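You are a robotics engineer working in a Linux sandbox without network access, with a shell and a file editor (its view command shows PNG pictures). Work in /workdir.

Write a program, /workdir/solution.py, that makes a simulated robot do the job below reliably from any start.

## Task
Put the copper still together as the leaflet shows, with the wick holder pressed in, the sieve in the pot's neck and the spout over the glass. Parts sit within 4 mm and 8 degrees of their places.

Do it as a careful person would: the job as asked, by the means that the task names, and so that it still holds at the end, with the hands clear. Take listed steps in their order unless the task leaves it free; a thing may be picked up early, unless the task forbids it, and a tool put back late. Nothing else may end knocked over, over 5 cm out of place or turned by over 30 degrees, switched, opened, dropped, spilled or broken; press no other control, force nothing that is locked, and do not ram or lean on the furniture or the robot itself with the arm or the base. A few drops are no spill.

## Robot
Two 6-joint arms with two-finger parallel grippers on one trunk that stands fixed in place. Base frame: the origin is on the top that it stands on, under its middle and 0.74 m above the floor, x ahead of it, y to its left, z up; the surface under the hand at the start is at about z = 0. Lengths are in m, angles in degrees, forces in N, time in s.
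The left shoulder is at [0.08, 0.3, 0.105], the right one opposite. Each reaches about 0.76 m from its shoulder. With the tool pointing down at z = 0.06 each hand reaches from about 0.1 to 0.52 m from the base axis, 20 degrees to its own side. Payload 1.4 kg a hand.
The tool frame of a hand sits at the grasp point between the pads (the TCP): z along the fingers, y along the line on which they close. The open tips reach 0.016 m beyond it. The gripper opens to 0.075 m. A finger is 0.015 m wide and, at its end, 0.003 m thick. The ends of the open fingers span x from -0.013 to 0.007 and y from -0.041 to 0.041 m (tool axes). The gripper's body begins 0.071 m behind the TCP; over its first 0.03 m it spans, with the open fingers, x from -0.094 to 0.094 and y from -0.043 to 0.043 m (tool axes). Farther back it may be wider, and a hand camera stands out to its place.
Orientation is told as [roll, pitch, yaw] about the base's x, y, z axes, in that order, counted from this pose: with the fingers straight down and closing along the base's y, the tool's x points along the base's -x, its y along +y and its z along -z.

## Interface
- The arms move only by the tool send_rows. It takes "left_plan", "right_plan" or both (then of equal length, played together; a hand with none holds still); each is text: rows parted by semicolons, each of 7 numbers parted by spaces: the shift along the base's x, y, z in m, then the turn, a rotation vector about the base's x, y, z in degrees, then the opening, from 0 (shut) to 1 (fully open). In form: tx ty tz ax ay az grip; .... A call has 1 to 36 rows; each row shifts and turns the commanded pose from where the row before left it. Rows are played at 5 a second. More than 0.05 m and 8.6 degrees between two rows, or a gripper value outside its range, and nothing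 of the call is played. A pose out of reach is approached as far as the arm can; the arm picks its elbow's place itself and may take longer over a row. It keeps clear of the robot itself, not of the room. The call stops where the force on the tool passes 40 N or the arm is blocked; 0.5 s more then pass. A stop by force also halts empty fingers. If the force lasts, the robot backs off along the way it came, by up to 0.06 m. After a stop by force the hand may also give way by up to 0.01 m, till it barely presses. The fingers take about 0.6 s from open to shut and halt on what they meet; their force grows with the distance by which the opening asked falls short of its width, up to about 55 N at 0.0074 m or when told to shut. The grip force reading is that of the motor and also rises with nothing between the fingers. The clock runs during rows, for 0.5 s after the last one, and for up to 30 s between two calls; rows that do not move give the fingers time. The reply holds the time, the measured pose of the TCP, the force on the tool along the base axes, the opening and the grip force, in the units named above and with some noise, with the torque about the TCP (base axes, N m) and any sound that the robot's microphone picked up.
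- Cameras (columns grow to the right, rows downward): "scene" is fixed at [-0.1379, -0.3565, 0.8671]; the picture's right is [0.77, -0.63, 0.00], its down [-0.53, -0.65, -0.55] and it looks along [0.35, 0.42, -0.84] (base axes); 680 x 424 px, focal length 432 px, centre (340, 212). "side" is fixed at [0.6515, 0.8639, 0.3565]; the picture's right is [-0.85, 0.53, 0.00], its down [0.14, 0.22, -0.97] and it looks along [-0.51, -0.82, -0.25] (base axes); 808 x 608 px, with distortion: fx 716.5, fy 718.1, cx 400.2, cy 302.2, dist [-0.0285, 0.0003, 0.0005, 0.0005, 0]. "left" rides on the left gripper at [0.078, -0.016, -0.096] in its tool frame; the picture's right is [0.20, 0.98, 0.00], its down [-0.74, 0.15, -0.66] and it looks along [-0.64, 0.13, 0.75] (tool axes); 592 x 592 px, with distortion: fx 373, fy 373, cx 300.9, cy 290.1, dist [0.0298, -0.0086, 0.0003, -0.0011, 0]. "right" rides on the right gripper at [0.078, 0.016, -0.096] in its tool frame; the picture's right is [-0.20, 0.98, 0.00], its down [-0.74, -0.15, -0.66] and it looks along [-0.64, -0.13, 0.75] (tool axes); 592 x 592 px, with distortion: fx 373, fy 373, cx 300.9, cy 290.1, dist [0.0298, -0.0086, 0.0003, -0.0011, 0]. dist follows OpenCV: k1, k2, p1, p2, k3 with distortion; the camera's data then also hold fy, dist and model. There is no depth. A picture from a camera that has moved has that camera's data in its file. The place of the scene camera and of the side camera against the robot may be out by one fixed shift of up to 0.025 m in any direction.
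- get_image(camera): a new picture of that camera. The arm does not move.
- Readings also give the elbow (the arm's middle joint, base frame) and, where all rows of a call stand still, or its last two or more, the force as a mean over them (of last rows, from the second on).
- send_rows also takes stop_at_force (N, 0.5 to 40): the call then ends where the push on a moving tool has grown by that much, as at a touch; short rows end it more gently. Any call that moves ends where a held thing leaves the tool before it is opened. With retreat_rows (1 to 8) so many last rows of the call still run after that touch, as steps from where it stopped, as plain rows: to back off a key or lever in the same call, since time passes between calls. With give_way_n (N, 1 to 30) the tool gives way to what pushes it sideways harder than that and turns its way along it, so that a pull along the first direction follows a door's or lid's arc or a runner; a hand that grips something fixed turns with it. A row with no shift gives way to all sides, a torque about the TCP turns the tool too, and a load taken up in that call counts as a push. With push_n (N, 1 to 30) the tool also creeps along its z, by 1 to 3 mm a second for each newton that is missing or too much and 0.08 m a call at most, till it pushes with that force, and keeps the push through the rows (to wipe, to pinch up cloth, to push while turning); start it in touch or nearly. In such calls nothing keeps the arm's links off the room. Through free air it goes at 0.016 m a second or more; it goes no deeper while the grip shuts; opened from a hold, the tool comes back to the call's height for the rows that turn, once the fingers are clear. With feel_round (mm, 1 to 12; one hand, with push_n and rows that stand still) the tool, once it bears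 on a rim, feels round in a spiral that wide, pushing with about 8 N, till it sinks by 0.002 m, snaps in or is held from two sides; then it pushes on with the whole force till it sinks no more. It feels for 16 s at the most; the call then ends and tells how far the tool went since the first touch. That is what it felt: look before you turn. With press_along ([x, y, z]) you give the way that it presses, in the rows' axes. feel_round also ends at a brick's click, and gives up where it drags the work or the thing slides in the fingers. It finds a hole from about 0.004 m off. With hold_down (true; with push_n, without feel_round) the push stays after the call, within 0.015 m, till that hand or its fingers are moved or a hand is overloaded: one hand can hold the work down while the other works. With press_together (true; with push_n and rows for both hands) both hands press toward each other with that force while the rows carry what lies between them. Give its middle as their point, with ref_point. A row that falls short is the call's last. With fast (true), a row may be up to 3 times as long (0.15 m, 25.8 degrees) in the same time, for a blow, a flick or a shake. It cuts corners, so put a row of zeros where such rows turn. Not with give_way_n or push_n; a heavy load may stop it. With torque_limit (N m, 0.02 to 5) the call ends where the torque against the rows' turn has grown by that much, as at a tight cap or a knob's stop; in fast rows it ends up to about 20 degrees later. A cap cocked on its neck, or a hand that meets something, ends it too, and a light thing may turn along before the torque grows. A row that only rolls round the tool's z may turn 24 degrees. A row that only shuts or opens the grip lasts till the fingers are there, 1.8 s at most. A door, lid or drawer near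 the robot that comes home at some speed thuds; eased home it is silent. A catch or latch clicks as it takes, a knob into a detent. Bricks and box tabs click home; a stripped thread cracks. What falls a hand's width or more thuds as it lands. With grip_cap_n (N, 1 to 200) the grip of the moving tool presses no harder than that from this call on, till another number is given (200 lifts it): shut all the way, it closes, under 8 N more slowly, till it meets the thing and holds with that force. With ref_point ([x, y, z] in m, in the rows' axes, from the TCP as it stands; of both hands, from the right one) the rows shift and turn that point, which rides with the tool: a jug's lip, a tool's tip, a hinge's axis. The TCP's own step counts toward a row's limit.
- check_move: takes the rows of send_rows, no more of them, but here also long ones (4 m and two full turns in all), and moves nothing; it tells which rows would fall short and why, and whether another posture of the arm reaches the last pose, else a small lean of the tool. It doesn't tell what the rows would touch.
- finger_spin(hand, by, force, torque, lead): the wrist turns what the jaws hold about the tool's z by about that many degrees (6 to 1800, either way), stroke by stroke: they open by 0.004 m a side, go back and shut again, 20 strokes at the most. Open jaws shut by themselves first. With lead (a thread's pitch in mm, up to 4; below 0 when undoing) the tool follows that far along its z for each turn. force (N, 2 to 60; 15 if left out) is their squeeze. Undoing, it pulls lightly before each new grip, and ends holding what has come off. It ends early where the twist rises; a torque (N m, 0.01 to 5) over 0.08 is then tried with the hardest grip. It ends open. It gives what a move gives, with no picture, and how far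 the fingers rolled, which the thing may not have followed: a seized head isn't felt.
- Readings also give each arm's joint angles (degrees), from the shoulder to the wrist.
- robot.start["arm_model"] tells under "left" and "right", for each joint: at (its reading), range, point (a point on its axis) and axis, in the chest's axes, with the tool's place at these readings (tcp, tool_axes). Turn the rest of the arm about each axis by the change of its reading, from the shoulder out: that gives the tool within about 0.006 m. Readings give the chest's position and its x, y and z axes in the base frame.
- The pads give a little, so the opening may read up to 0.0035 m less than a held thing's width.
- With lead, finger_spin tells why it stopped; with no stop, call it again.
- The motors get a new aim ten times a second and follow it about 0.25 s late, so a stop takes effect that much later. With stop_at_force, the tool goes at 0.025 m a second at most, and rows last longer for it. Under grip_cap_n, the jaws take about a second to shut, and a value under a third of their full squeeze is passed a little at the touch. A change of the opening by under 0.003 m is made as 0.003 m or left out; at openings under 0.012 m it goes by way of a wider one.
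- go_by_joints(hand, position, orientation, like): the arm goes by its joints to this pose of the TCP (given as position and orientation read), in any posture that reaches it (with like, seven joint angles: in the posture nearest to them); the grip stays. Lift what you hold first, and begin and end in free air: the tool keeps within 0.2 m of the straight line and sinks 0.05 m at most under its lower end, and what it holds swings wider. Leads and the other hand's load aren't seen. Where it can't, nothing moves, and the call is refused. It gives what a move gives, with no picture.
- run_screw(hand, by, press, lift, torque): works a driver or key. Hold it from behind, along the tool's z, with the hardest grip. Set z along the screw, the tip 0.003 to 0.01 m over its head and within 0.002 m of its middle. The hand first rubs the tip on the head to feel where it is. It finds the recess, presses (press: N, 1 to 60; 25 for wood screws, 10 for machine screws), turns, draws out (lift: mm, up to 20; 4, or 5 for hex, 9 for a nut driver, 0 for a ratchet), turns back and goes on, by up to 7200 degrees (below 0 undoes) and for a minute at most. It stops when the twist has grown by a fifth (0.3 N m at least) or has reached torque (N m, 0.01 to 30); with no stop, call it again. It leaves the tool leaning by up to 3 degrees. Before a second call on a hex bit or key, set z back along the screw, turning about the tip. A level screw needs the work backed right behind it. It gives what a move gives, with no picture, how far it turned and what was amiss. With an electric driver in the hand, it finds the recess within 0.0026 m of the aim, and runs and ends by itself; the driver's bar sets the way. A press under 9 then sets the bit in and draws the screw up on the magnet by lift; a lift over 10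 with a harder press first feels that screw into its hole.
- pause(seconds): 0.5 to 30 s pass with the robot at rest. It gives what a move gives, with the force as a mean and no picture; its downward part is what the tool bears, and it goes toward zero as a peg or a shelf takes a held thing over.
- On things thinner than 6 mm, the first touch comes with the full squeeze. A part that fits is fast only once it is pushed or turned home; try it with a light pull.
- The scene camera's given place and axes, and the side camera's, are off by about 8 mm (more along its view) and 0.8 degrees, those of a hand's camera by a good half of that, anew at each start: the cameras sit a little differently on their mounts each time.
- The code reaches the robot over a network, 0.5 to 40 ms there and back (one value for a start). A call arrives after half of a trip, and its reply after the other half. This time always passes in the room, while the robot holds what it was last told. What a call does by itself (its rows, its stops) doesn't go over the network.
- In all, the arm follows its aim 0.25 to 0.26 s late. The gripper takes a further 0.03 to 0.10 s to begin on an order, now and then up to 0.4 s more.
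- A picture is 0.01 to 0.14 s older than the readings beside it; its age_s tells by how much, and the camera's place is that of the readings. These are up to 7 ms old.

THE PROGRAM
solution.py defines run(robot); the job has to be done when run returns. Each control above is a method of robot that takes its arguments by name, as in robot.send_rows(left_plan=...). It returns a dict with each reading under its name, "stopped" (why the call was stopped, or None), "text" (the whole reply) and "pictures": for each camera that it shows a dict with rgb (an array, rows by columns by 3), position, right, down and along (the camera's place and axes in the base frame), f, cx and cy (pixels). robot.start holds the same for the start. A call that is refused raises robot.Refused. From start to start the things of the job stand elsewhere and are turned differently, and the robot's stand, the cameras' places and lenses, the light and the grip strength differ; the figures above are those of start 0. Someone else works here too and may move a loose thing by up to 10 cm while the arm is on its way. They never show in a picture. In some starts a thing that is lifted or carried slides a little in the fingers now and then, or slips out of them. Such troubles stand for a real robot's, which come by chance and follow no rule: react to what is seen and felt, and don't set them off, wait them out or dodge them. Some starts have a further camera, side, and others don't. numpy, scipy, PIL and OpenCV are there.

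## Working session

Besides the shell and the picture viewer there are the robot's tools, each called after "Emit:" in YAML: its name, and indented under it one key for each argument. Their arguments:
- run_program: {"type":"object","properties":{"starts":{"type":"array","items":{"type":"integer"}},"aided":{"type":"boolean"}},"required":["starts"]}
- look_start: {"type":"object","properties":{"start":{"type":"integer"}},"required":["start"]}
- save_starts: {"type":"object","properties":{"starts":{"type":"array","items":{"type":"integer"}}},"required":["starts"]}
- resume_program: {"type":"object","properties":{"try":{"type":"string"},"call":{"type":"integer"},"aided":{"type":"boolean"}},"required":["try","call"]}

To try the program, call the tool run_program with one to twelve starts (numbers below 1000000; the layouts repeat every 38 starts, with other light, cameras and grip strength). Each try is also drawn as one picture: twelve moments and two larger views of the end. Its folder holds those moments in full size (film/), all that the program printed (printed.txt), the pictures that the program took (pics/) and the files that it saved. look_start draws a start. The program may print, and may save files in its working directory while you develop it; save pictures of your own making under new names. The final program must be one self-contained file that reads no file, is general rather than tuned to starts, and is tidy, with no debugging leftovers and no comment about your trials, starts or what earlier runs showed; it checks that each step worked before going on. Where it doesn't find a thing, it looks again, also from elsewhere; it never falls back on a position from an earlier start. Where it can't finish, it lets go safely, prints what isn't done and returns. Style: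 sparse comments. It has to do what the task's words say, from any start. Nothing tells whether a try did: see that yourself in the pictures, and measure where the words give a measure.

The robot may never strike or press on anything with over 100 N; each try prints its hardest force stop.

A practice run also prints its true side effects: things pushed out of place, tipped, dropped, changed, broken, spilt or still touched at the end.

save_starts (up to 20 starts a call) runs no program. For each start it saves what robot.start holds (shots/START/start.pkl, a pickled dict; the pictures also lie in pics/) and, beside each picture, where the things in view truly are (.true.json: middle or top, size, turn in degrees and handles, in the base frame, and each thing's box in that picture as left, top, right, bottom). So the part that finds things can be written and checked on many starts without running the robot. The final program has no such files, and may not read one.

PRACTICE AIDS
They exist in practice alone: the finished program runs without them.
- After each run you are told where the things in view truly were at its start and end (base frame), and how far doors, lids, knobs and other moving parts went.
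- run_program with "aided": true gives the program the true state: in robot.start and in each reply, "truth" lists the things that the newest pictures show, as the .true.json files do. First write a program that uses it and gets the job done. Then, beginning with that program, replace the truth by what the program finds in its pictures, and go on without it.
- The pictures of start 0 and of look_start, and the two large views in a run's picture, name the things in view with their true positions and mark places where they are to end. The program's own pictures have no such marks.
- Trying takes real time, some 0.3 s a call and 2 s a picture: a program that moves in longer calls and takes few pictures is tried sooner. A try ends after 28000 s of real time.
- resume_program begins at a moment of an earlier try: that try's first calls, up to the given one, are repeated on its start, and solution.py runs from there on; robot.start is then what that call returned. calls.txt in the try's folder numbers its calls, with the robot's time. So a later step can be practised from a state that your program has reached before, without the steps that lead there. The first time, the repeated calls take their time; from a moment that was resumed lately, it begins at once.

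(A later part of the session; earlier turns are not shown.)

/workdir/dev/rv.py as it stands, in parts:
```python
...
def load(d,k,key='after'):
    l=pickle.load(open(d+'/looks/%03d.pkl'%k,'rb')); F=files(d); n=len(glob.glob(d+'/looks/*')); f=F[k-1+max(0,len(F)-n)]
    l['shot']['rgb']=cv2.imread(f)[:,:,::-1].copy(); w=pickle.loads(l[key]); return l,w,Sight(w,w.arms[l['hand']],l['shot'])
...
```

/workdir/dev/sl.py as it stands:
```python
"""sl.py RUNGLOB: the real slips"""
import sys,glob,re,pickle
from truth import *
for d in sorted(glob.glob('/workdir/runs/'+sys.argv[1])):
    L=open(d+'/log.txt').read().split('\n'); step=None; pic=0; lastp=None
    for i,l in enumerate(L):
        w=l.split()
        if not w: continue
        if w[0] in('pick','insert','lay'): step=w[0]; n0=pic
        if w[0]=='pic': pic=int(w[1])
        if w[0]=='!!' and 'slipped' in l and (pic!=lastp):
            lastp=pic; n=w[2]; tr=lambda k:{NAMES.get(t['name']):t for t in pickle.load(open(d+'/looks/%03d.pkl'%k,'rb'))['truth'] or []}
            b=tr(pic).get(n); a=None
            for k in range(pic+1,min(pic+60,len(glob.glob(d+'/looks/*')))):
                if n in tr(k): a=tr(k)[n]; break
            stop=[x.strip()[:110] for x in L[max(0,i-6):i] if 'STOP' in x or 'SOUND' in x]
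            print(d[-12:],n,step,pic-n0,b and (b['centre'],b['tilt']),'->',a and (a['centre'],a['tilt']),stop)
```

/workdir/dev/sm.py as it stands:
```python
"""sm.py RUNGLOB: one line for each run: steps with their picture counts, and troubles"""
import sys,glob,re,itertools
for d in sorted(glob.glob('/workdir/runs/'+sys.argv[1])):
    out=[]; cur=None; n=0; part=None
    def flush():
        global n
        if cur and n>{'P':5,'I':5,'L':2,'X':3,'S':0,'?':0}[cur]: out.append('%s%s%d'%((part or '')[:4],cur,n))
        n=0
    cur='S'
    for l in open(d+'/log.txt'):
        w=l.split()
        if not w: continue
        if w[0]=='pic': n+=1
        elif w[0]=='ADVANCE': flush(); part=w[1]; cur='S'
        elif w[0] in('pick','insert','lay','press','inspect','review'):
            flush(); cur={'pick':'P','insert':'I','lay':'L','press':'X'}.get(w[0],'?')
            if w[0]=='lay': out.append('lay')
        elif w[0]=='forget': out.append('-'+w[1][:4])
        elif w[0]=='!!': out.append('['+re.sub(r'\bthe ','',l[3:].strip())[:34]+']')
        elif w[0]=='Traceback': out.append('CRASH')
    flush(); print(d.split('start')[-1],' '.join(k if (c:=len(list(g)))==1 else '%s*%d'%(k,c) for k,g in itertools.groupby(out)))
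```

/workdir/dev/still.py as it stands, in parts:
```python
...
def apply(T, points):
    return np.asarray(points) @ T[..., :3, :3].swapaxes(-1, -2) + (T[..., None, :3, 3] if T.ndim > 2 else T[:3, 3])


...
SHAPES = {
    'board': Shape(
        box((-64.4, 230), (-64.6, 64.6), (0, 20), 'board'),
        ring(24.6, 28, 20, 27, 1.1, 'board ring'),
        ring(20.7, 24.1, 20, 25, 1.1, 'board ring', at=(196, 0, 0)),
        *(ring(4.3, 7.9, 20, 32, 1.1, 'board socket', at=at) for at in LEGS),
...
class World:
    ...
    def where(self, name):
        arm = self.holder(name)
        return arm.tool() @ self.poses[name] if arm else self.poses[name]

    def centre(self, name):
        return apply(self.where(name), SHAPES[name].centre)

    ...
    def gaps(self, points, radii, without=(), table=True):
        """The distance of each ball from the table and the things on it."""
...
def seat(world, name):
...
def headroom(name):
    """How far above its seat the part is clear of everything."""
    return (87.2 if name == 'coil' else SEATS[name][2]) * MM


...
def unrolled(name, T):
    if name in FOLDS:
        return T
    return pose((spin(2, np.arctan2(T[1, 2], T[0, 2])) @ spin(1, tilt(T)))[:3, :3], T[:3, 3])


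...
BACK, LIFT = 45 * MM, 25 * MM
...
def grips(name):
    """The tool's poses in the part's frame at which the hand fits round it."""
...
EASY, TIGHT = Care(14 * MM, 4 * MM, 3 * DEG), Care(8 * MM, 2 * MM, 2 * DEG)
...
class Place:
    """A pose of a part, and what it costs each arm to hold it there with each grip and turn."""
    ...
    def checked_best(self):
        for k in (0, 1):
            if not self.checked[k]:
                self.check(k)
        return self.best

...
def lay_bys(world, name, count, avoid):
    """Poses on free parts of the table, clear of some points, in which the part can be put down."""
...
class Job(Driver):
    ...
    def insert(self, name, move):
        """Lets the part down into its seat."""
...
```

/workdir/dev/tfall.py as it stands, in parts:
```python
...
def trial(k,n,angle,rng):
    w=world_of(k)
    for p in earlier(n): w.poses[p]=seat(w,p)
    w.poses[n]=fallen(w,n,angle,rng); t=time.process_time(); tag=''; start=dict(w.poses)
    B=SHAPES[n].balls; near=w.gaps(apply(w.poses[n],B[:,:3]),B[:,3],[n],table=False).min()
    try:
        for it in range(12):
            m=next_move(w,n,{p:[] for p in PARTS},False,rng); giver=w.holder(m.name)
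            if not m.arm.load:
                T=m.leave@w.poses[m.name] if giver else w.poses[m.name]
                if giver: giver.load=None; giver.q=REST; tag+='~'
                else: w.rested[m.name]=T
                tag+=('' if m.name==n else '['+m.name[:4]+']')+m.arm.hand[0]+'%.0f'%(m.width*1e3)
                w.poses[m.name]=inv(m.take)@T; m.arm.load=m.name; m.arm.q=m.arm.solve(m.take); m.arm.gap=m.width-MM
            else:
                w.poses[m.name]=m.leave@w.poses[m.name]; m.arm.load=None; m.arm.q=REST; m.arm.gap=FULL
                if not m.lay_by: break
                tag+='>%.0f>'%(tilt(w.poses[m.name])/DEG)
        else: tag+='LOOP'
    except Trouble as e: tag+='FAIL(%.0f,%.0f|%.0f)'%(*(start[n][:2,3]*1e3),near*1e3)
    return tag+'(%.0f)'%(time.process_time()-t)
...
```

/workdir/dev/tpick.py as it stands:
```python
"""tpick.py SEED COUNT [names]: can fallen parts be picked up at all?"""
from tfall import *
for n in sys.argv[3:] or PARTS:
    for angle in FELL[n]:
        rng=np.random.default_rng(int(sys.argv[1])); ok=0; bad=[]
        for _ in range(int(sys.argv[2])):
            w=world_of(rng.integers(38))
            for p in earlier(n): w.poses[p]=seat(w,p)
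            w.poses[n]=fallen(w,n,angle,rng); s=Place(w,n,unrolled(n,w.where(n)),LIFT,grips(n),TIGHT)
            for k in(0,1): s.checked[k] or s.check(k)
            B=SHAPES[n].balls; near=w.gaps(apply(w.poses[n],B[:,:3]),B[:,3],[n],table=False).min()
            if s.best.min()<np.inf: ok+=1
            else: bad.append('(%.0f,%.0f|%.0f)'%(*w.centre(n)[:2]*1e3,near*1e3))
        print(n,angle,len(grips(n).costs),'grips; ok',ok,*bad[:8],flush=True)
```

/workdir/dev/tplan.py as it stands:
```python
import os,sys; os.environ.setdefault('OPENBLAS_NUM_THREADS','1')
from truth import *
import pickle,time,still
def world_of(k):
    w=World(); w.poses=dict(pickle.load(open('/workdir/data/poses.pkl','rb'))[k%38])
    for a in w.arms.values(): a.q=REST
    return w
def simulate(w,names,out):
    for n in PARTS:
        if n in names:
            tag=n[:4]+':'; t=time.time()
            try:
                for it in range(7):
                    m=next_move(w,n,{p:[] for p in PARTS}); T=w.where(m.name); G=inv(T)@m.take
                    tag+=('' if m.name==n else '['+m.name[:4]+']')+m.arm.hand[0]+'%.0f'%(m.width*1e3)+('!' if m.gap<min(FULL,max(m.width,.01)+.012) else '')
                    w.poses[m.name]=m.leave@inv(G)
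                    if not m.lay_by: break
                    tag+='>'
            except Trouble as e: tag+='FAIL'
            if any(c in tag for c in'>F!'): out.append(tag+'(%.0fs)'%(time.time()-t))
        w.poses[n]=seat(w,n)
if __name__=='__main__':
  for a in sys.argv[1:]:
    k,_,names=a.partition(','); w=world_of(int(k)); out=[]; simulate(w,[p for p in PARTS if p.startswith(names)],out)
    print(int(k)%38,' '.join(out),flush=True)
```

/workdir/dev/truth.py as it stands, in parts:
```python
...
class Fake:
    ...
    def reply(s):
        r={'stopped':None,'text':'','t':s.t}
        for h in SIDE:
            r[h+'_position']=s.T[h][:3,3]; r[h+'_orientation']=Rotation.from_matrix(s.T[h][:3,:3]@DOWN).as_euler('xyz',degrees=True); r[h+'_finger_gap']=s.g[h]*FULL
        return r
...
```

```bash
cd /workdir/dev; sed -i "s/r\[h+'_finger_gap'\]=s.g\[h\]\*FULL/r[h+'_finger_gap']=s.g[h]*FULL; r[h+'_contact_force']=[0,0,0.]/" truth.py
sed -i "s/next_move(w,n,{p:\[\] for p in PARTS},False,rng)/next_move(w,n,False,rng)/" tfall.py; grep -n "next_move\|plan(" tpick.py drops.py tplan.py
(time python3 dry.py) 2>&1 | tail -8; (time python3 dry.py pot dome) 2>&1 | tail -8; cat cal.py | head -30
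```

```text
drops.py:28:    move=still.plan(w,name,EASY,avoid=far)[0] or still.plan(w,name,TIGHT,avoid=far)[0]
tplan.py:14:                    m=next_move(w,n,{p:[] for p in PARTS}); T=w.where(m.name); G=inv(T)@m.take
214 310 26.5 ['burner', 'wick', 'trivet', 'pot', 'sieve', 'column', 'dome', 'glass', 'pail', 'coil', 'pipe', 'thermometer']

real	0m27.042s
user	0m25.777s
sys	0m0.820s
238 355 29.8 ['burner', 'wick', 'trivet', 'pot', 'sieve', 'column', 'dome', 'glass', 'pail', 'coil', 'pipe', 'thermometer']

real	0m30.186s
user	0m28.956s
sys	0m0.886s
"""cal.py IN OUT ALPHA: takes the training's class weights out of the last bias"""
from train import *
W=pickle.load(open(sys.argv[1],'rb')); W[-1][-1]-=float(sys.argv[3])*np.log(CW[:NC]); pickle.dump(W,open(sys.argv[2],'wb'))
```

```bash
cd /workdir/dev; python3 cal.py ../data/ema.pkl ../data/w.pkl 0.7; cat > ../solution.py <<'E'
import sys; sys.path.insert(0,'/workdir/dev')
from wrap import run
E
```

```text
(no output)
```

Emit:
run_program:
  starts: [222,223,224,225,226,227,228,229]
  aided: true

```text
start 222: the program ran to its end; ended at 768 s after 504 calls; force stops 0; side effects: none; picture: runs/033_start222/film.png
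truly, at the start (base frame, m): spirit burner middle [0.262, 0.168, 0.015], turned 89.0 degrees; iron trivet middle [0.201, 0.036, 0.034], turned 109.0 degrees; copper pot middle [0.575, 0.305, 0.045], turned -6.0 degrees; herb sieve middle [0.432, 0.294, 0.019], turned 130.0 degrees; copper column middle [0.45, 0.031, 0.029], turned 169.0 degrees; copper onion dome middle [0.435, 0.15, 0.037], turned 22.0 degrees; small glass middle [0.308, -0.545, 0.02], turned 154.0 degrees; copper cooling pail middle [0.487, -0.138, 0.045], turned 94.0 degrees; swan neck pipe middle [0.47, -0.335, 0.077], turned -90.0 degrees; round thermometer middle [0.337, -0.288, 0.016], turned -49.0 degrees; wick holder middle [0.29, -0.229, 0.011], turned -169.0 degrees; leaflet middle [0.649, -0.05, 0.133], turned -90.0 degrees
truly, at the end (base frame, m): spirit burner middle [0.33, 0.024, 0.035], turned 91.0 degrees; iron trivet middle [0.33, 0.025, 0.054], turned 150.0 degrees; copper pot middle [0.33, 0.026, 0.125], turned -62.0 degrees; copper column middle [0.33, 0.025, 0.187], turned -136.0 degrees; copper onion dome middle [0.33, 0.025, 0.24], turned -4.0 degrees; small glass middle [0.331, -0.17, 0.04], turned -144.0 degrees; copper cooling pail middle [0.33, -0.119, 0.115], turned -89.0 degrees; copper coil middle [0.33, -0.106, 0.135], turned -174.0 degrees; swan neck pipe middle [0.33, -0.04, 0.251], turned -90.0 degrees; round thermometer middle [0.33, 0.025, 0.316], turned -50.0 degrees; wick holder middle [0.33, 0.024, 0.055], turned 116.0 degrees
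t 768 calls 504 pics 141 cpu 101 MB 199 todo []

start 223: the program ran to its end; ended at 636 s after 438 calls; force stops 0; side effects: none; picture: runs/033_start223/film.png
truly, at the start (base frame, m): spirit burner middle [0.164, 0.249, 0.015], turned -106.0 degrees; iron trivet middle [0.382, 0.184, 0.034], turned -123.0 degrees; copper pot middle [0.463, 0.382, 0.045], turned -111.0 degrees; herb sieve middle [0.508, -0.049, 0.019], turned 8.0 degrees; copper column middle [0.458, -0.111, 0.029], turned 88.0 degrees; copper onion dome middle [0.184, 0.125, 0.037], turned -29.0 degrees; small glass middle [0.482, 0.019, 0.02], turned 121.0 degrees; copper cooling pail middle [0.376, -0.324, 0.045], turned 78.0 degrees; copper coil middle [0.104, -0.17, 0.024], turned 60.0 degrees; swan neck pipe middle [0.47, -0.335, 0.077], turned -90.0 degrees; round thermometer middle [0.531, -0.323, 0.016], turned 33.0 degrees; wick holder middle [0.225, -0.512, 0.011], turned 39.0 degrees; leaflet middle [0.649, -0.05, 0.133], turned -90.0 degrees
truly, at the end (base frame, m): spirit burner middle [0.331, 0.025, 0.035], turned -59.0 degrees; iron trivet middle [0.33, 0.025, 0.054], turned 150.0 degrees; copper pot middle [0.33, 0.024, 0.125], turned -158.0 degrees; herb sieve middle [0.33, 0.025, 0.169], turned 10.0 degrees; copper column middle [0.33, 0.025, 0.187], turned 88.0 degrees; copper onion dome middle [0.329, 0.025, 0.24], turned 31.0 degrees; small glass middle [0.331, -0.17, 0.04], turned 123.0 degrees; copper cooling pail middle [0.331, -0.119, 0.115], turned -89.0 degrees; copper coil middle [0.331, -0.105, 0.135], turned 175.0 degrees; swan neck pipe middle [0.33, -0.04, 0.251], turned -89.0 degrees; round thermometer middle [0.329, 0.025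, 0.316], turned 63.0 degrees; wick holder middle [0.331, 0.025, 0.055], turned -136.0 degrees
t 636 calls 438 pics 124 cpu 73 MB 265 todo []

start 224: the program ran to its end; ended at 719 s after 461 calls; force stops 0; side effects: none; picture: runs/033_start224/film.png
truly, at the start (base frame, m): spirit burner middle [0.217, 0.044, 0.015], turned 64.0 degrees; iron trivet middle [0.151, 0.16, 0.034], turned -20.0 degrees; copper pot middle [0.377, 0.315, 0.045], turned 99.0 degrees; herb sieve middle [0.195, -0.231, 0.019], turned -36.0 degrees; copper column middle [0.444, 0.031, 0.029], turned 113.0 degrees; copper onion dome middle [0.359, 0.067, 0.037], turned 173.0 degrees; small glass middle [0.451, -0.183, 0.02], turned -54.0 degrees; copper cooling pail middle [0.578, -0.448, 0.045], turned -129.0 degrees; copper coil middle [0.439, -0.56, 0.024], turned -2.0 degrees; swan neck pipe middle [0.47, -0.435, 0.077], turned -90.0 degrees; round thermometer middle [0.074, -0.457, 0.016], turned -100.0 degrees; wick holder middle [0.441, -0.249, 0.011], turned -92.0 degrees; leaflet middle [0.622, -0.067, 0.133], turned -91.0 degrees
truly, at the end (base frame, m): spirit burner middle [0.331, -0.075, 0.035], turned -147.0 degrees; iron trivet middle [0.33, -0.075, 0.054], turned -90.0 degrees; copper pot middle [0.33, -0.076, 0.125], turned 40.0 degrees; herb sieve middle [0.33, -0.075, 0.169], turned 7.0 degrees; copper column middle [0.33, -0.076, 0.187], turned 170.0 degrees; copper onion dome middle [0.331, -0.077, 0.24], turned -130.0 degrees; small glass middle [0.331, -0.27, 0.04], turned -54.0 degrees; copper cooling pail middle [0.331, -0.219, 0.115], turned -84.0 degrees; copper coil middle [0.33, -0.206, 0.135], turned 86.0 degrees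; swan neck pipe middle [0.33, -0.141, 0.251], turned -90.0 degrees; round thermometer middle [0.33, -0.076, 0.316], turned -33.0 degrees; wick holder middle [0.331, -0.075, 0.055], turned -4.0 degrees; leaflet middle [0.622, -0.067, 0.133], turned -91.0 degrees
t 719 calls 461 pics 135 cpu 100 MB 285 todo []

start 225: the program ran to its end; ended at 1393 s after 921 calls; force stops 0; side effects: none; picture: runs/033_start225/film.png
truly, at the start (base frame, m): spirit burner middle [0.177, 0.02, 0.015], turned 35.0 degrees; iron trivet middle [0.145, 0.143, 0.034], turned 151.0 degrees; copper pot middle [0.453, 0.057, 0.045], turned 118.0 degrees; herb sieve middle [0.22, -0.204, 0.019], turned -118.0 degrees; copper column middle [0.306, -0.016, 0.029], turned -144.0 degrees; copper onion dome middle [0.133, -0.116, 0.037], turned -66.0 degrees; small glass middle [0.46, -0.251, 0.02], turned -121.0 degrees; copper cooling pail middle [0.349, -0.559, 0.045], turned -58.0 degrees; copper coil middle [0.219, -0.488, 0.024], turned -176.0 degrees; swan neck pipe middle [0.47, -0.535, 0.077], turned -90.0 degrees; round thermometer middle [0.367, -0.446, 0.016], turned 27.0 degrees; wick holder middle [0.503, -0.335, 0.011], turned -176.0 degrees; leaflet middle [0.649, -0.25, 0.133], turned -90.0 degrees
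truly, at the end (base frame, m): spirit burner middle [0.33, -0.176, 0.035], turned -86.0 degrees; iron trivet middle [0.33, -0.175, 0.054], turned 150.0 degrees; copper pot middle [0.329, -0.176, 0.125], turned 101.0 degrees; herb sieve middle [0.33, -0.175, 0.169], turned 178.0 degrees; copper column middle [0.33, -0.175, 0.187], turned -84.0 degrees; copper onion dome middle [0.33, -0.175, 0.24], turned -68.0 degrees; small glass middle [0.329, -0.372, 0.04], turned -122.0 degrees; copper cooling pail middle [0.338, -0.299, 0.119], turned 33.0 degrees; copper coil middle [0.15, -0.131, 0.024], turned -111.0 degrees; swan neck pipe middle [0.47, -0.535, 0.077], turned -90.0 degrees; round thermometer middle [0.367, -0.446, 0.016], turned 27.0 degrees; wick holder middle [0.33, -0.176, 0.055], turned 108.0 degrees
t 1393 calls 921 pics 282 cpu 233 MB 263 todo ['coil', 'pipe', 'thermometer']

start 226: the program ran to its end; ended at 720 s after 450 calls; force stops 0; side effects: none; picture: runs/033_start226/film.png
truly, at the start (base frame, m): spirit burner middle [0.401, 0.105, 0.015], turned 5.0 degrees; iron trivet middle [0.194, 0.314, 0.034], turned -166.0 degrees; copper pot middle [0.405, 0.393, 0.045], turned -162.0 degrees; herb sieve middle [0.057, 0.149, 0.019], turned 177.0 degrees; copper column middle [0.399, -0.068, 0.029], turned 174.0 degrees; copper onion dome middle [0.143, 0.451, 0.037], turned -50.0 degrees; small glass middle [0.104, 0.018, 0.02], turned 121.0 degrees; copper cooling pail middle [0.151, -0.115, 0.045], turned -94.0 degrees; copper coil middle [0.315, -0.322, 0.024], turned 106.0 degrees; swan neck pipe middle [0.42, -0.285, 0.077], turned -90.0 degrees; round thermometer middle [0.27, -0.385, 0.016], turned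 37.0 degrees; wick holder middle [0.516, -0.25, 0.011], turned -22.0 degrees; leaflet middle [0.565, 0.021, 0.133], turned -93.0 degrees
truly, at the end (base frame, m): spirit burner middle [0.281, 0.075, 0.035], turned 65.0 degrees; iron trivet middle [0.28, 0.074, 0.054], turned 30.0 degrees; copper pot middle [0.28, 0.074, 0.125], turned 121.0 degrees; herb sieve middle [0.28, 0.074, 0.169], turned 145.0 degrees; copper column middle [0.28, 0.074, 0.187], turned -112.0 degrees; copper onion dome middle [0.28, 0.074, 0.24], turned -109.0 degrees; small glass middle [0.281, -0.12, 0.04], turned 61.0 degrees; copper cooling pail middle [0.281, -0.068, 0.115], turned -90.0 degrees; copper coil middle [0.28, -0.055, 0.135], turned 128.0 degrees; swan neck pipe middle [0.28, 0.01, 0.251], turned -90.0 degrees; round thermometer middle [0.265, -0.33, 0.015], turned 19.0 degrees; wick holder middle [0.281, 0.075, 0.055], turned -154.0 degrees
t 720 calls 450 pics 132 cpu 108 MB 218 todo ['thermometer']

start 227: the program ran to its end; ended at 819 s after 554 calls; force stops 0; side effects: none; picture: runs/033_start227/film.png
truly, at the start (base frame, m): spirit burner middle [0.466, 0.035, 0.015], turned -49.0 degrees; iron trivet middle [0.145, 0.154, 0.034], turned -11.0 degrees; copper pot middle [0.432, 0.221, 0.045], turned -109.0 degrees; herb sieve middle [0.482, -0.171, 0.019], turned -82.0 degrees; copper column middle [0.15, -0.013, 0.029], turned -121.0 degrees; copper onion dome middle [0.264, 0.317, 0.037], turned -75.0 degrees; small glass middle [0.329, -0.257, 0.02], turned -167.0 degrees; copper cooling pail middle [0.373, -0.453, 0.045], turned -30.0 degrees; copper coil middle [0.226, -0.343, 0.026], turned -172.0 degrees; swan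 neck pipe middle [0.47, -0.335, 0.077], turned -90.0 degrees; round thermometer middle [0.213, -0.465, 0.016], turned -53.0 degrees; wick holder middle [0.423, -0.262, 0.011], turned 107.0 degrees; leaflet middle [0.649, -0.05, 0.133], turned -90.0 degrees
truly, at the end (base frame, m): spirit burner middle [0.331, 0.025, 0.035], turned -71.0 degrees; iron trivet middle [0.33, 0.025, 0.054], turned 30.0 degrees; copper pot middle [0.329, 0.024, 0.125], turned -142.0 degrees; herb sieve middle [0.329, 0.025, 0.169], turned -40.0 degrees; copper column middle [0.329, 0.024, 0.187], turned -12.0 degrees; copper onion dome middle [0.329, 0.025, 0.24], turned -164.0 degrees; small glass middle [0.33, -0.171, 0.04], turned -47.0 degrees; copper cooling pail middle [0.328, -0.119, 0.115], turned -94.0 degrees; copper coil middle [0.329, -0.106, 0.135], turned 77.0 degrees; swan neck pipe middle [0.329, -0.04, 0.251], turned -90.0 degrees; round thermometer middle [0.329, 0.025, 0.316], turned -8.0 degrees; wick holder middle [0.331, 0.025, 0.055], turned -154.0 degrees
t 819 calls 554 pics 168 cpu 110 MB 264 todo []

start 228: the program ran to its end; ended at 707 s after 464 calls; force stops 0; side effects: none; picture: runs/033_start228/film.png
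truly, at the start (base frame, m): spirit burner middle [0.197, 0.389, 0.015], turned 69.0 degrees; iron trivet middle [0.295, 0.432, 0.034], turned -178.0 degrees; copper pot middle [0.442, 0.19, 0.045], turned -54.0 degrees; herb sieve middle [0.469, 0.328, 0.019], turned -72.0 degrees; copper column middle [0.301, 0.331, 0.029], turned -139.0 degrees; copper onion dome middle [0.185, 0.478, 0.037], turned -72.0 degrees; small glass middle [0.142, -0.232, 0.02], turned -20.0 degrees; copper cooling pail middle [0.366, -0.214, 0.045], turned -148.0 degrees; copper coil middle [0.176, 0.186, 0.024], turned 177.0 degrees; swan neck pipe middle [0.47, -0.135, 0.077], turned -90.0 degrees; round thermometer middle [0.447, -0.002, 0.016], turned -55.0 degrees; wick holder middle [0.388, -0.062, 0.011], turned -98.0 degrees; leaflet middle [0.634, 0.145, 0.133], turned -91.0 degrees
truly, at the end (base frame, m): spirit burner middle [0.331, 0.225, 0.035], turned 124.0 degrees; iron trivet middle [0.33, 0.225, 0.054], turned 150.0 degrees; copper pot middle [0.33, 0.224, 0.125], turned -53.0 degrees; herb sieve middle [0.329, 0.224, 0.169], turned -73.0 degrees; copper column middle [0.329, 0.224, 0.187], turned -78.0 degrees; copper onion dome middle [0.329, 0.224, 0.24], turned -122.0 degrees; small glass middle [0.329, 0.029, 0.04], turned -98.0 degrees; copper cooling pail middle [0.331, 0.081, 0.115], turned -88.0 degrees; copper coil middle [0.33, 0.094, 0.135], turned 118.0 degrees; swan neck pipe middle [0.33, 0.159, 0.251], turned -90.0 degrees; round thermometer middle [0.329, 0.225, 0.316], turned -97.0 degrees
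t 707 calls 464 pics 148 cpu 108 MB 222 todo []

start 229: the program ran to its end; ended at 630 s after 413 calls; force stops 0; side effects: none; picture: runs/033_start229/film.png
truly, at the start (base frame, m): spirit burner middle [0.286, 0.485, 0.015], turned 22.0 degrees; iron trivet middle [0.512, 0.549, 0.034], turned 121.0 degrees; copper pot middle [0.512, 0.359, 0.045], turned -76.0 degrees; herb sieve middle [0.477, 0.07, 0.019], turned -160.0 degrees; copper column middle [0.427, 0.242, 0.029], turned -14.0 degrees; copper onion dome middle [0.075, 0.16, 0.037], turned -127.0 degrees; small glass middle [0.389, -0.361, 0.02], turned 20.0 degrees; copper cooling pail middle [0.211, -0.063, 0.045], turned 47.0 degrees; copper coil middle [0.229, -0.283, 0.025], turned -87.0 degrees; swan neck pipe middle [0.47, -0.235, 0.077], turned -90.0 degrees; round thermometer middle [0.319, -0.18, 0.016], turned -151.0 degrees; wick holder middle [0.492, -0.086, 0.011], turned 11.0 degrees; leaflet middle [0.634, 0.045, 0.133], turned -91.0 degrees
truly, at the end (base frame, m): spirit burner middle [0.331, 0.125, 0.035], turned 171.0 degrees; iron trivet middle [0.33, 0.125, 0.054], turned 30.0 degrees; copper pot middle [0.329, 0.125, 0.125], turned -119.0 degrees; herb sieve middle [0.33, 0.124, 0.169], turned -131.0 degrees; copper column middle [0.33, 0.124, 0.187], turned 32.0 degrees; copper onion dome middle [0.33, 0.125, 0.24], turned 158.0 degrees; small glass middle [0.329, -0.07, 0.04], turned 66.0 degrees; copper cooling pail middle [0.329, -0.018, 0.115], turned -93.0 degrees; copper coil middle [0.329, -0.005, 0.135], turned 98.0 degrees; swan neck pipe middle [0.33, 0.06, 0.251], turned -90.0 degrees; round thermometer middle [0.331, 0.125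, 0.316], turned -166.0 degrees; wick holder middle [0.331, 0.125, 0.055], turned -179.0 degrees
t 630 calls 413 pics 124 cpu 75 MB 179 todo []
```

```bash
cd /workdir/dev; python3 sm.py '033*' | cut -c1-900; grep -n "ADVANCE thermometer" ../runs/033_start226/log.txt | head -2; awk '/ADVANCE thermometer/{f=1} f' ../runs/033_start226/log.txt | cut -c1-260 | head -30
```

```text
222 S8 lay [left arm was stopped: out of reach] pot?2*2 -siev [sieve has slipped out of hand] sievS1 sievP6 pail?1*3 lay pipe?4 ther?1*2 [still is put together] ther?1
223 S11 pail?1 pail?8 pipe?4 ther?1*2 [still is put together] ther?1
224 S10 burn?2 lay pail?1*3 lay pail?4 [pipe lies elsewhere] pipe?4 ther?1*2 [still is put together] ther?1
225 S11 lay glasS1 pail?1*8 [right hand was stopped: out of rea] coil?1*6 [coil lies elsewhere] coil?1*4 [cannot tell how coil lies in hand] coilI7 lay [coil lies elsewhere] coil?1*2 [coil lies elsewhere] coil?1*4 coilI6 coil?1*16 [gave up on coil] lay -coil [not in place: coil, pipe, thermome]
226 S10 lay*2 pipe?4 pipe?1*2 pipe?4 -ther [thermometer has slipped out of han] [no way to bring thermometer to its] therS1 [no way to bring thermometer to its]*13 [gave up on thermometer] [not in place: thermometer]
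227 S12 lay dome?4 pail?1*8 lay pail?1 coil?1*2 pipe?8 ther?4 ther?1*2 [still is put together] ther?1
228 S12 [burner lies elsewhere]*2 [left arm was stopped: out of reach] lay -ther coluS1 coil?1*2 pipe?4 pipe?1*2 pipe?9 ther?1*2 [still is put together] ther?1
229 S9 [trivet lies elsewhere]*3 lay pipe?4 ther?1*2 [still is put together] ther?1
244:ADVANCE thermometer call 432 t 681 cpu 101
251:ADVANCE thermometer call 446 t 706 cpu 103
ADVANCE thermometer call 432 t 681 cpu 101
  plan thermometer right w 32 gap 46 d 12 seat lean 52 52 0.3s
  pick thermometer 
  pic 128 c436 r 0.4s pipe:0.00/0 ther:0.84/1952 | pipe[-10.9  -5.3  -0.7]/0.1(0.0) ther[-15.9  -5.3  -0.8]/0.0(0.0)
  pic 129 c438 r 0.4s pipe:0.00/0 ther:0.84/2783 | pipe[-10.9  -5.3  -0.8]/0.1(0.0) ther[-15.9  -5.2  -0.8]/0.0(0.0)
  pic 130 c442 r 0.5s ther:0.77/3360 | pipe[-10.9  -5.3  -0.8]/0.1(0.0) ther[-15.9  -5.2  -0.8]/0.0(0.0)
  pic 131 c446 r 0.3s ther:0.71/3891 | pipe[-10.9  -5.3  -0.8]/0.1(0.0) ther[-16.1  -5.4  -0.4]/0.6(2.0)
ADVANCE thermometer call 446 t 706 cpu 103
  plan thermometer right w 30 gap 44 d 0 seat lean None 52 0.1s
  insert thermometer 
   STOP stopped in row 7 (right hand): the held thing left the tool; the commanded pose is now the measured one
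  drop right
  forget thermometer
!! the thermometer has slipped out of the hand
ADVANCE thermometer call 447 t 709 cpu 104
  pic 132 c449 r 0.7s pipe:0.00/0 ther:0.60/2513 | pipe[-10.9  -5.3  -0.8]/0.1(0.0) ther[-15.5  -5.1  -1. ]/91.3(90.0)
!! no way to bring the thermometer to its place
ADVANCE thermometer call 449 t 712 cpu 105
!! no way to bring the thermometer to its place
ADVANCE thermometer call 449 t 712 cpu 105
!! no way to bring the thermometer to its place
ADVANCE thermometer call 449 t 712 cpu 105
!! no way to bring the thermometer to its place
ADVANCE thermometer call 449 t 712 cpu 106
!! no way to bring the thermometer to its place
ADVANCE thermometer call 449 t 712 cpu 106
!! no way to bring the thermometer to its place
ADVANCE thermometer call 449 t 712 cpu 106
!! no way to bring the thermometer to its place
ADVANCE thermometer call 449 t 712 cpu 107
```

```bash
cd /workdir/dev; awk '/ADVANCE pail/{f=1} f' ../runs/033_start225/log.txt | cut -c1-220 | head -70; grep -n "pail" ../runs/033_start225/log.txt | head -8 | cut -c1-250
```

```text
ADVANCE pail call 258 t 387 cpu 57
  inspect pail  
  pic 86 c260 r 0.5s boar:0.89/31546 pail:0.96/29517 | pail[-24.9   5.   -0.1]/0.0(0.0)
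  inspect pail  
  pic 87 c262 r 0.5s boar:0.87/37121 pail:0.91/27358 | pail[-24.7   5.5  -0.1]/0.0(0.0)
  inspect pail  
  pic 88 c264 r 0.5s boar:0.85/37093 pail:0.93/21615 | pail[-24.7   5.5  -0.1]/0.0(0.0)
  plan pail right w 4 gap 24 d 7 seat lean 15 15 0.2s
  pick pail 
  pic 89 c266 r 0.3s boar:0.81/22386 pail:0.92/24485 | pail[-24.7   5.6  -0.1]/0.0(0.0)
  pic 90 c268 r 0.4s boar:0.83/26360 pail:0.96/33547 | pail[-24.7   5.6  -0.1]/0.0(0.0)
  pic 91 c271 r 0.4s boar:0.00/0 pail:0.95/49647 | pail[-24.7   5.6  -0.1]/0.0(0.0)
  pic 92 c276 r 0.3s boar:0.00/0 pail:0.93/55901 | pail[-24.4   5.1   1.5]/1.6(2.0)
ADVANCE pail call 276 t 409 cpu 61
  plan pail right w 6 gap 24 d 0 seat lean None 16 0.0s
  insert pail 
  pic 93 c278 r 0.7s boar:0.84/41308 pot:0.00/214 pail:0.91/56777 triv:0.24/619 | pail[-13.9 -24.9   0.3]/0.5(0.0)
  pic 94 c280 r 0.8s boar:0.87/42074 pail:0.93/56358 coil:0.18/338 triv:0.34/762 | pail[-12.8 -24.9   0.1]/0.4(1.0)
  pic 95 c287 r 0.4s boar:0.87/47109 pail:0.93/55194 triv:0.00/652 | pail[-13.3 -25.    0.5]/0.2(0.0)
  release right 
  pic 96 c293 r 1.3s boar:0.90/36913 pail:0.90/39848 | pail[-13.4 -26.1  -1. ]/4.2(5.0)
ADVANCE pail call 293 t 436 cpu 64
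  inspect pail  
  pic 97 c295 r 0.5s boar:0.85/41158 pail:0.91/33192 | pail[-13.2 -26.   -1.3]/4.5(5.0)
  inspect pail  
  pic 98 c297 r 0.7s boar:0.80/39776 pail:0.73/49989 | pail[-12.8 -26.   -1.8]/4.4(5.0)
  inspect pail  
  pic 99 c299 r 0.7s boar:0.87/45169 pail:0.91/33832 | pail[-12.9 -25.9  -1.8]/4.5(5.0)
  inspect pail 
  pic 100 c301 r 1.1s boar:0.83/26080 pail:0.91/27371 | pail[-12.9 -25.9  -1.7]/5.0(5.0)
  inspect pail 
  pic 101 c303 r 1.2s boar:0.90/35457 pail:0.92/25229 pipe:0.39/166 | pail[-12.9 -25.8  -1.7]/5.0(5.0)
ADVANCE coil call 303 t 455 cpu 69
  plan coil right w 18 gap 32 d 10 seat lean 31 60 0.2s
  pick coil 
  pic 102 c305 r 0.5s pail:0.00/0 coil:0.75/6674 | pail[-11.6 -26.   -4.4]/1.9(5.0) coil[-3.6 -2.8  0.5]/90.2(90.0)
  pic 103 c307 r 0.5s pail:0.00/0 coil:0.77/8970 ther:0.07/109 | pail[-11.6 -26.   -4.4]/1.9(5.0) coil[-3.6 -2.9  0.5]/90.1(90.0)
  pic 104 c311 r 0.3s coil:0.73/9614 | pail[-11.6 -26.   -4.4]/1.9(5.0) coil[-3.6 -2.8  0.6]/90.1(90.0)
  pic 105 c315 r 0.3s coil:0.68/7748 | pail[-11.6 -26.   -4.4]/1.9(5.0) coil[-3.1 -2.5  0.4]/89.1(90.0)
ADVANCE coil call 315 t 471 cpu 71
  plan coil right w 20 gap 34 d 0 seat lean None 60 0.0s
  insert coil 
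  pic 106 c317 r 0.5s colu:0.41/3417 pail:0.38/3514 coil:0.63/7775 | pail[-11.6 -26.   -4.4]/1.9(5.0) coil[-1.7 -5.2  1.5]/1.5(2.0)
  pic 107 c320 r 0.5s colu:0.23/3523 pail:0.38/3318 coil:0.61/7550 | pail[-11.6 -26.   -4.4]/1.9(5.0) coil[-1.5 -6.1  1.3]/0.4(0.0)
  pic 108 c322 r 0.6s pail:0.36/3964 coil:0.63/7474 ther:0.48/1611 | pail[-11.6 -26.   -4.4]/1.9(5.0) coil[-1.5 -5.5  1.7]/0.4(1.0)
  pic 109 c325 r 0.6s glas:0.04/118 pail:0.40/4080 coil:0.60/7542 burn:0.03/137 triv:0.49/1503 | pail[-11.6 -26.   -4.4]/1.9(5.0) coil[-2.  -5.9  1.9]/0.1(0.0)
  release right 
   REACH right hand out of reach, approached as far as the arm can: row 1 (row 1: the arm can't take that pose from this posture; short by 0.0 m and 3.0 degrees) [[-0.0, -20.0, 0.0, 75.0, 64.0, 90.0, -0.0], [-45.0, -23.0
!! the right hand was stopped: out of reach
ADVANCE coil call 328 t 497 cpu 73
  inspect coil 
  pic 110 c330 r 1.3s pail:0.75/24224 coil:0.56/8507 | pail[-11.7 -25.1  -4.4]/1.9(5.0) coil[ 1.4 -5.8  1.3]/11.3(8.0)
  inspect coil 
  pic 111 c332 r 1.1s pail:0.67/14976 coil:0.60/9498 | pail[-11.7 -25.1  -4.4]/1.9(5.0) coil[ 1.2 -5.1  0.4]/10.1(8.0)
  plan coil right w 18 gap 32 d 10 seat lean 46 38 0.1s
  pick coil 
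  pic 112 c334 r 1.0s pail:0.72/12245 coil:0.56/4992 | pail[-11.6 -25.1  -4.4]/1.9(5.0) coil[ 1.6 -5.7 -0.3]/10.0(8.0)
  pic 113 c336 r 1.1s colu:0.13/835 pail:0.75/24413 coil:0.65/8403 | pail[-11.7 -25.1  -4.4]/1.9(5.0) coil[ 1.7 -5.8 -0.4]/10.2(8.0)
  pic 114 c339 r 0.7s pail:0.77/36806 coil:0.58/10375 | pail[-11.7 -25.1  -4.4]/2.0(5.0) coil[ 1.7 -5.8 -0.4]/10.2(8.0)
  pic 115 c344 r 0.5s pail:0.71/26151 coil:0.64/17545 | pail[-10.6 -26.2  -4.4]/2.0(5.0) coil[ 1.7 -6.4  0.1]/9.1(8.0)
ADVANCE coil call 344 t 522 cpu 79
  plan coil right w 21 gap 35 d 0 seat lean None 37 0.0s
  insert coil 
  pic 116 c346 r 0.4s dome:0.00/329 pail:0.68/5590 coil:0.69/24118 | pail[-10.6 -26.2  -4.3]/2.0(5.0) coil[ 0.8 -5.4 -0.6]/0.2(2.0)
  pic 117 c351 r 0.4s pail:0.63/8180 coil:0.69/24553 | pail[-10.6 -26.2  -4.3]/2.0(5.0) coil[ 0.6 -5.2 -0.9]/0.0(2.0)
  pic 118 c353 r 0.5s glas:0.44/535 pail:0.63/21066 coil:0.61/21446 | pail[-10.6 -26.3  -4.3]/2.1(5.0) coil[ 0.5 -5.3 -0.1]/0.3(2.0)
  pic 119 c358 r 0.4s pail:0.65/24971 coil:0.58/20233 | pail[-10.6 -26.3  -4.3]/2.1(5.0) coil[ 0.8 -6.   0. ]/0.4(2.0)
  release right 
  pic 120 c363 r 1.0s pail:0.66/21234 coil:0.43/12948 | pail[-11.5 -26.3  -4.3]/2.0(5.0) coil[13.6 -9.3  4.8]/4.3(9.0)
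ADVANCE coil call 363 t 548 cpu 82
7:  pic 7 c16 r 1.0s pail:0.94/8929 coil:0.71/6551 ther:0.76/1720 | pail[-7.8 -8.9 -0.2]/0.0(0.0) coil[-3.3 -3.8  0.6]/90.3(90.0) ther[-3.  -7.2 -0.8]/180.0(180.0)
160:ADVANCE pail call 258 t 387 cpu 57
161:  inspect pail  
162:  pic 86 c260 r 0.5s boar:0.89/31546 pail:0.96/29517 | pail[-24.9   5.   -0.1]/0.0(0.0)
163:  inspect pail  
164:  pic 87 c262 r 0.5s boar:0.87/37121 pail:0.91/27358 | pail[-24.7   5.5  -0.1]/0.0(0.0)
165:  inspect pail  
166:  pic 88 c264 r 0.5s boar:0.85/37093 pail:0.93/21615 | pail[-24.7   5.5  -0.1]/0.0(0.0)
```

```bash
cd /workdir/dev; cat rv.py | head -40; python3 rv.py 033_start225 7,86,87,88,97,98,99,100 net
```

```text
"""rv.py RUN pic,pic,... [net|fit|both|redo]: overlays for the pictures of a run"""
import os,sys; os.environ.setdefault('OPENBLAS_NUM_THREADS','1')
from truth import *
import pickle,glob,mont
COL=np.random.default_rng(1).integers(40,255,(256,3)).astype('u1'); COL[0]=0; COL[1]=(60,60,60); COL[255]=255
def files(d): return [f for f in sorted(glob.glob(d+'/pics/*.png'),key=lambda f:int(f.split('/')[-1].split('_')[0])) if not f.split('/')[-1].startswith('000_') and 'scene' not in f]
def load(d,k,key='after'):
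    l=pickle.load(open(d+'/looks/%03d.pkl'%k,'rb')); F=files(d); n=len(glob.glob(d+'/looks/*')); f=F[k-1+max(0,len(F)-n)]
    l['shot']['rgb']=cv2.imread(f)[:,:,::-1].copy(); w=pickle.loads(l[key]); return l,w,Sight(w,w.arms[l['hand']],l['shot'])
def draw(s,scale=1):
    im=cv2.resize(s.rgb[:,:,::-1],None,fx=scale,fy=scale,interpolation=cv2.INTER_CUBIC); w=s.world
    for o in s.outlines([n for n in w.poses if s.in_view(n)]+[0,1]):
        p=(s.project(apply(s.frame(o.body),o.points))+.5)*scale-.5
        for x,y in np.rint(p).astype(int): im[y:y+1+(scale>2),x:x+1+(scale>2)]=(0,255,0)
    return im
def net(s,scale=1): return cv2.resize(COL[s.labels],None,fx=2*scale,fy=2*scale,interpolation=cv2.INTER_NEAREST)
if __name__=='__main__':
    d=glob.glob('/workdir/runs/*'+sys.argv[1])[-1]; mode=sys.argv[3] if len(sys.argv)>3 else 'fit'; ims=[]; tags=[]; zoom=sys.argv[4] if len(sys.argv)>4 else None
    for k in map(int,sys.argv[2].split(',')):
        l,w,s=load(d,k,'before' if mode=='redo' else 'after'); sc=3 if zoom else 1
        if mode=='redo': print(k,{n:round(m.score,2) for n,m in s.absorb([n for n in SHAPES if n not in l['done']]).items()})
        for im in ([draw(s,sc)] if mode!='net' else [])+([net(s,sc)] if mode in('net','both') else []):
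            if zoom:
                c=s.project((w.centre(zoom) if zoom in w.poses else s.tool[:3,3])[None])[0]; h=int(sys.argv[5]) if len(sys.argv)>5 else 74
                im=cv2.getRectSubPix(im,(6*h,int(4.5*h)),tuple(map(float,c*sc)))
            ims.append(im[::-1,::-1].copy()); tags.append(str(k))
    n=len(ims); mont.mont(ims,2 if n<=4 else 3 if n<=9 and mode!='both' else 4,'/workdir/tmp/a.jpg',(592,448) if n<=4 else (444,336),tags)
```

```bash
cd /workdir/dev; python3 rv.py 033_start225 7,86,87,88,97,98,99,100,101 fit
```

```text
(no output)
```

View /workdir/tmp/a.jpg

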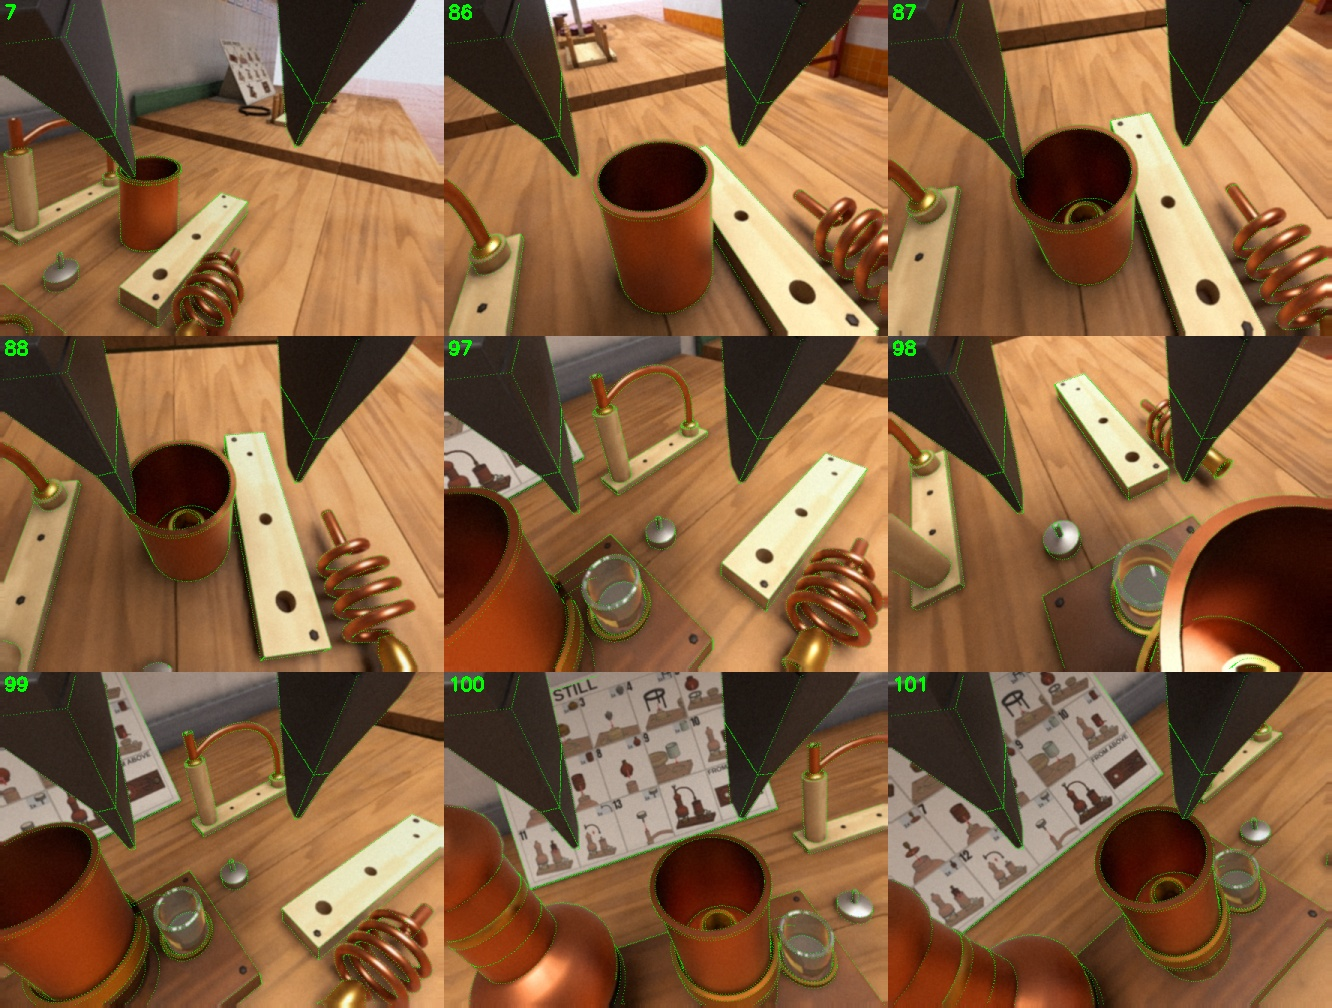

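```bash
cd /workdir/dev; cat > dbg.py <<'E'
from wrap import *
import sys
job=pickle.load(open(glob.glob('../runs/033_start226/end.pkl')[0],'rb')); w=job.world; n='thermometer'
T=w.where(n); print(T.round(3).tolist(), w.centre(n)*1e3, 'board', w.where('board')[:3,3]*1e3)
B=SHAPES[n].balls; print('gap to others',w.gaps(apply(T,B[:,:3]),B[:,3],[n],table=False).min()*1e3)
ch=grips(n)
for care in (EASY,TIGHT):
    s=Place(w,n,unrolled(n,T),LIFT,ch,care); pre=np.isfinite(s.best).sum(1); b=s.checked_best(); print('start',pre,np.isfinite(b).sum(1), sorted(set((ch.widths[np.isfinite(b).any(0)]*1e3).round())))
    g=Place(w,n,seat(w,n),headroom(n)+.015,ch,care); pre=np.isfinite(g.best).sum(1); bb=g.checked_best(); print('seat',pre,np.isfinite(bb).sum(1), np.isfinite(b+bb).sum(1))
    L=lay_bys(w,n,6,()); print(len(L))
E
python3 dbg.py; python3 rv.py 033_start226 131,132 fit
```

```text
[[-0.011, 0.945, 0.326, 0.245], [0.02, 0.326, -0.945, -0.321], [-1.0, -0.004, -0.022, 0.014], [0.0, 0.0, 0.0, 1.0]] [ 249.5 -335.1   14.1] board [270.6  70.5  -0. ]
gap to others 6.57433206102543
start [  6 108] [0 0] []
seat [127 131] [56 39] [0 0]
216
start [  6 112] [0 0] []
seat [132 133] [56 43] [0 0]
216
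```

View /workdir/tmp/a.jpg

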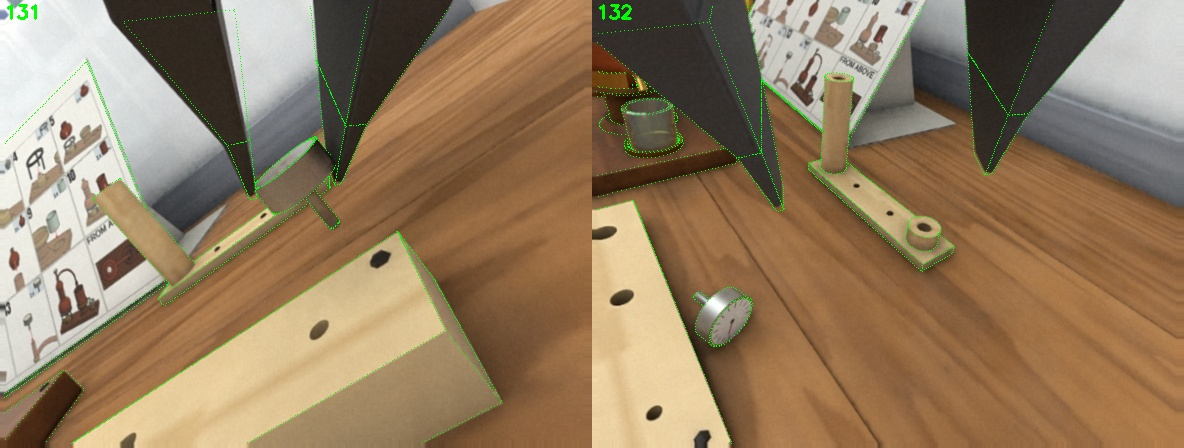

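```bash
cd /workdir/dev; python3 sl.py '0[23]*' | cut -c1-220; grep -h "plan thermometer.*seat lean [0-9]" ../runs/0[23]*/log.txt | awk '{print $5,$9}' | sort | uniq -c; grep -h "plan wick.*lean [0-9]" ../runs/0[23]*/log.txt | awk '{print $5,$9,$10}' | sort | uniq -c; grep -h "plan thermometer.*lay lean [0-9]" ../runs/0[23]*/log.txt | awk '{print $5,$9,$10}' | sort | uniq -c
```

```text
024_start153 pipe insert 0 ([0.469, -0.235, 0.096], 1) -> ([0.517, 0.096, 0.01], 94) ['STOP stopped in row 17 (right hand): the held thing left the tool; the commanded pose is now the measured one', "SOUND ['heard: thud'
024_start160 dome insert 0 ([0.361, 0.462, 0.057], 1) -> ([0.42, 0.154, 0.032], 70) ['STOP stopped in row 13 (left hand): the held thing left the tool; the commanded pose is now the measured one', "SOUND ['heard: thud']"
025_start197 dome insert 0 ([0.333, 0.564, 0.055], 2) -> ([0.377, 0.659, 0.026], 108) ['STOP stopped in row 16 (left hand): the held thing left the tool; the commanded pose is now the measured one', "SOUND ['heard: thud'
027_start204 pipe pick 3 ([0.47, -0.335, 0.077], 1) -> ([0.47, -0.334, 0.077], 0) ['STOP stopped in row 10 (left hand): the held thing left the tool; the commanded pose is now the measured one']
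027_start206 burner pick 4 ([0.47, 0.317, 0.032], 2) -> ([0.487, 0.29, 0.015], 0) ['STOP stopped in row 6 (left hand): the held thing left the tool; the commanded pose is now the measured one']
027_start209 coil pick 4 ([0.202, 0.004, 0.048], 90) -> ([0.223, -0.097, 0.025], 84) ['STOP stopped in row 7 (left hand): the held thing left the tool; the commanded pose is now the measured one', "SOUND ['heard: thud, t
028_start214 column insert 0 ([0.192, -0.199, 0.052], 0) -> ([0.209, -0.209, 0.029], 0) ['STOP stopped in row 4 (right hand): the held thing left the tool; the commanded pose is now the measured one']
028_start217 burner insert 0 ([0.145, 0.075, 0.038], 0) -> ([0.187, 0.074, 0.015], 0) ['STOP stopped in row 6 (left hand): the held thing left the tool; the commanded pose is now the measured one']
028_start219 wick lay 0 ([0.179, -0.122, 0.037], 95) -> ([0.067, -0.024, 0.012], 134) ['STOP stopped in row 18 (right hand): the held thing left the tool; the commanded pose is now the measured one']
028_start220 pot insert 0 ([0.55, 0.398, 0.059], 2) -> ([0.553, 0.407, 0.045], 0) ['STOP stopped in row 5 (left hand): the held thing left the tool; the commanded pose is now the measured one']
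028_start220 column lay 1 ([0.285, 0.313, 0.049], 178) -> ([0.295, 0.349, 0.029], 180) ['STOP stopped in row 4 (left hand): the held thing left the tool; the commanded pose is now the measured one']
      9 30 12
      8 30 3
      8 30 8
      2 32 12
     30 22 11 lay
     49 22 11 seat
      1 22 cost 12.5
      1 22 cost 12.9
      1 22 cost 13.3
      1 22 cost 5.7
      1 22 cost 6.2
      1 22 cost 6.3
      1 22 cost 6.6
      3 22 cost 6.7
      1 22 cost 7.5
      5 22 cost 7.7
     10 22 cost 7.8
      1 22 cost 8.2
      1 25 12 lay
      2 28 12 lay
      1 28 cost 14.0
      4 29 12 lay
      9 30 12 lay
      1 30 8 layTraceback (most recent call last):
  File "/workdir/dev/sl.py", line 5, in <module>
    L=open(d+'/log.txt').read().split('\n'); step=None; pic=0; lastp=None
      ~~~~^^^^^^^^^^^^^^
FileNotFoundError: [Errno 2] No such file or directory: '/workdir/runs/029_start214/log.txt'
```

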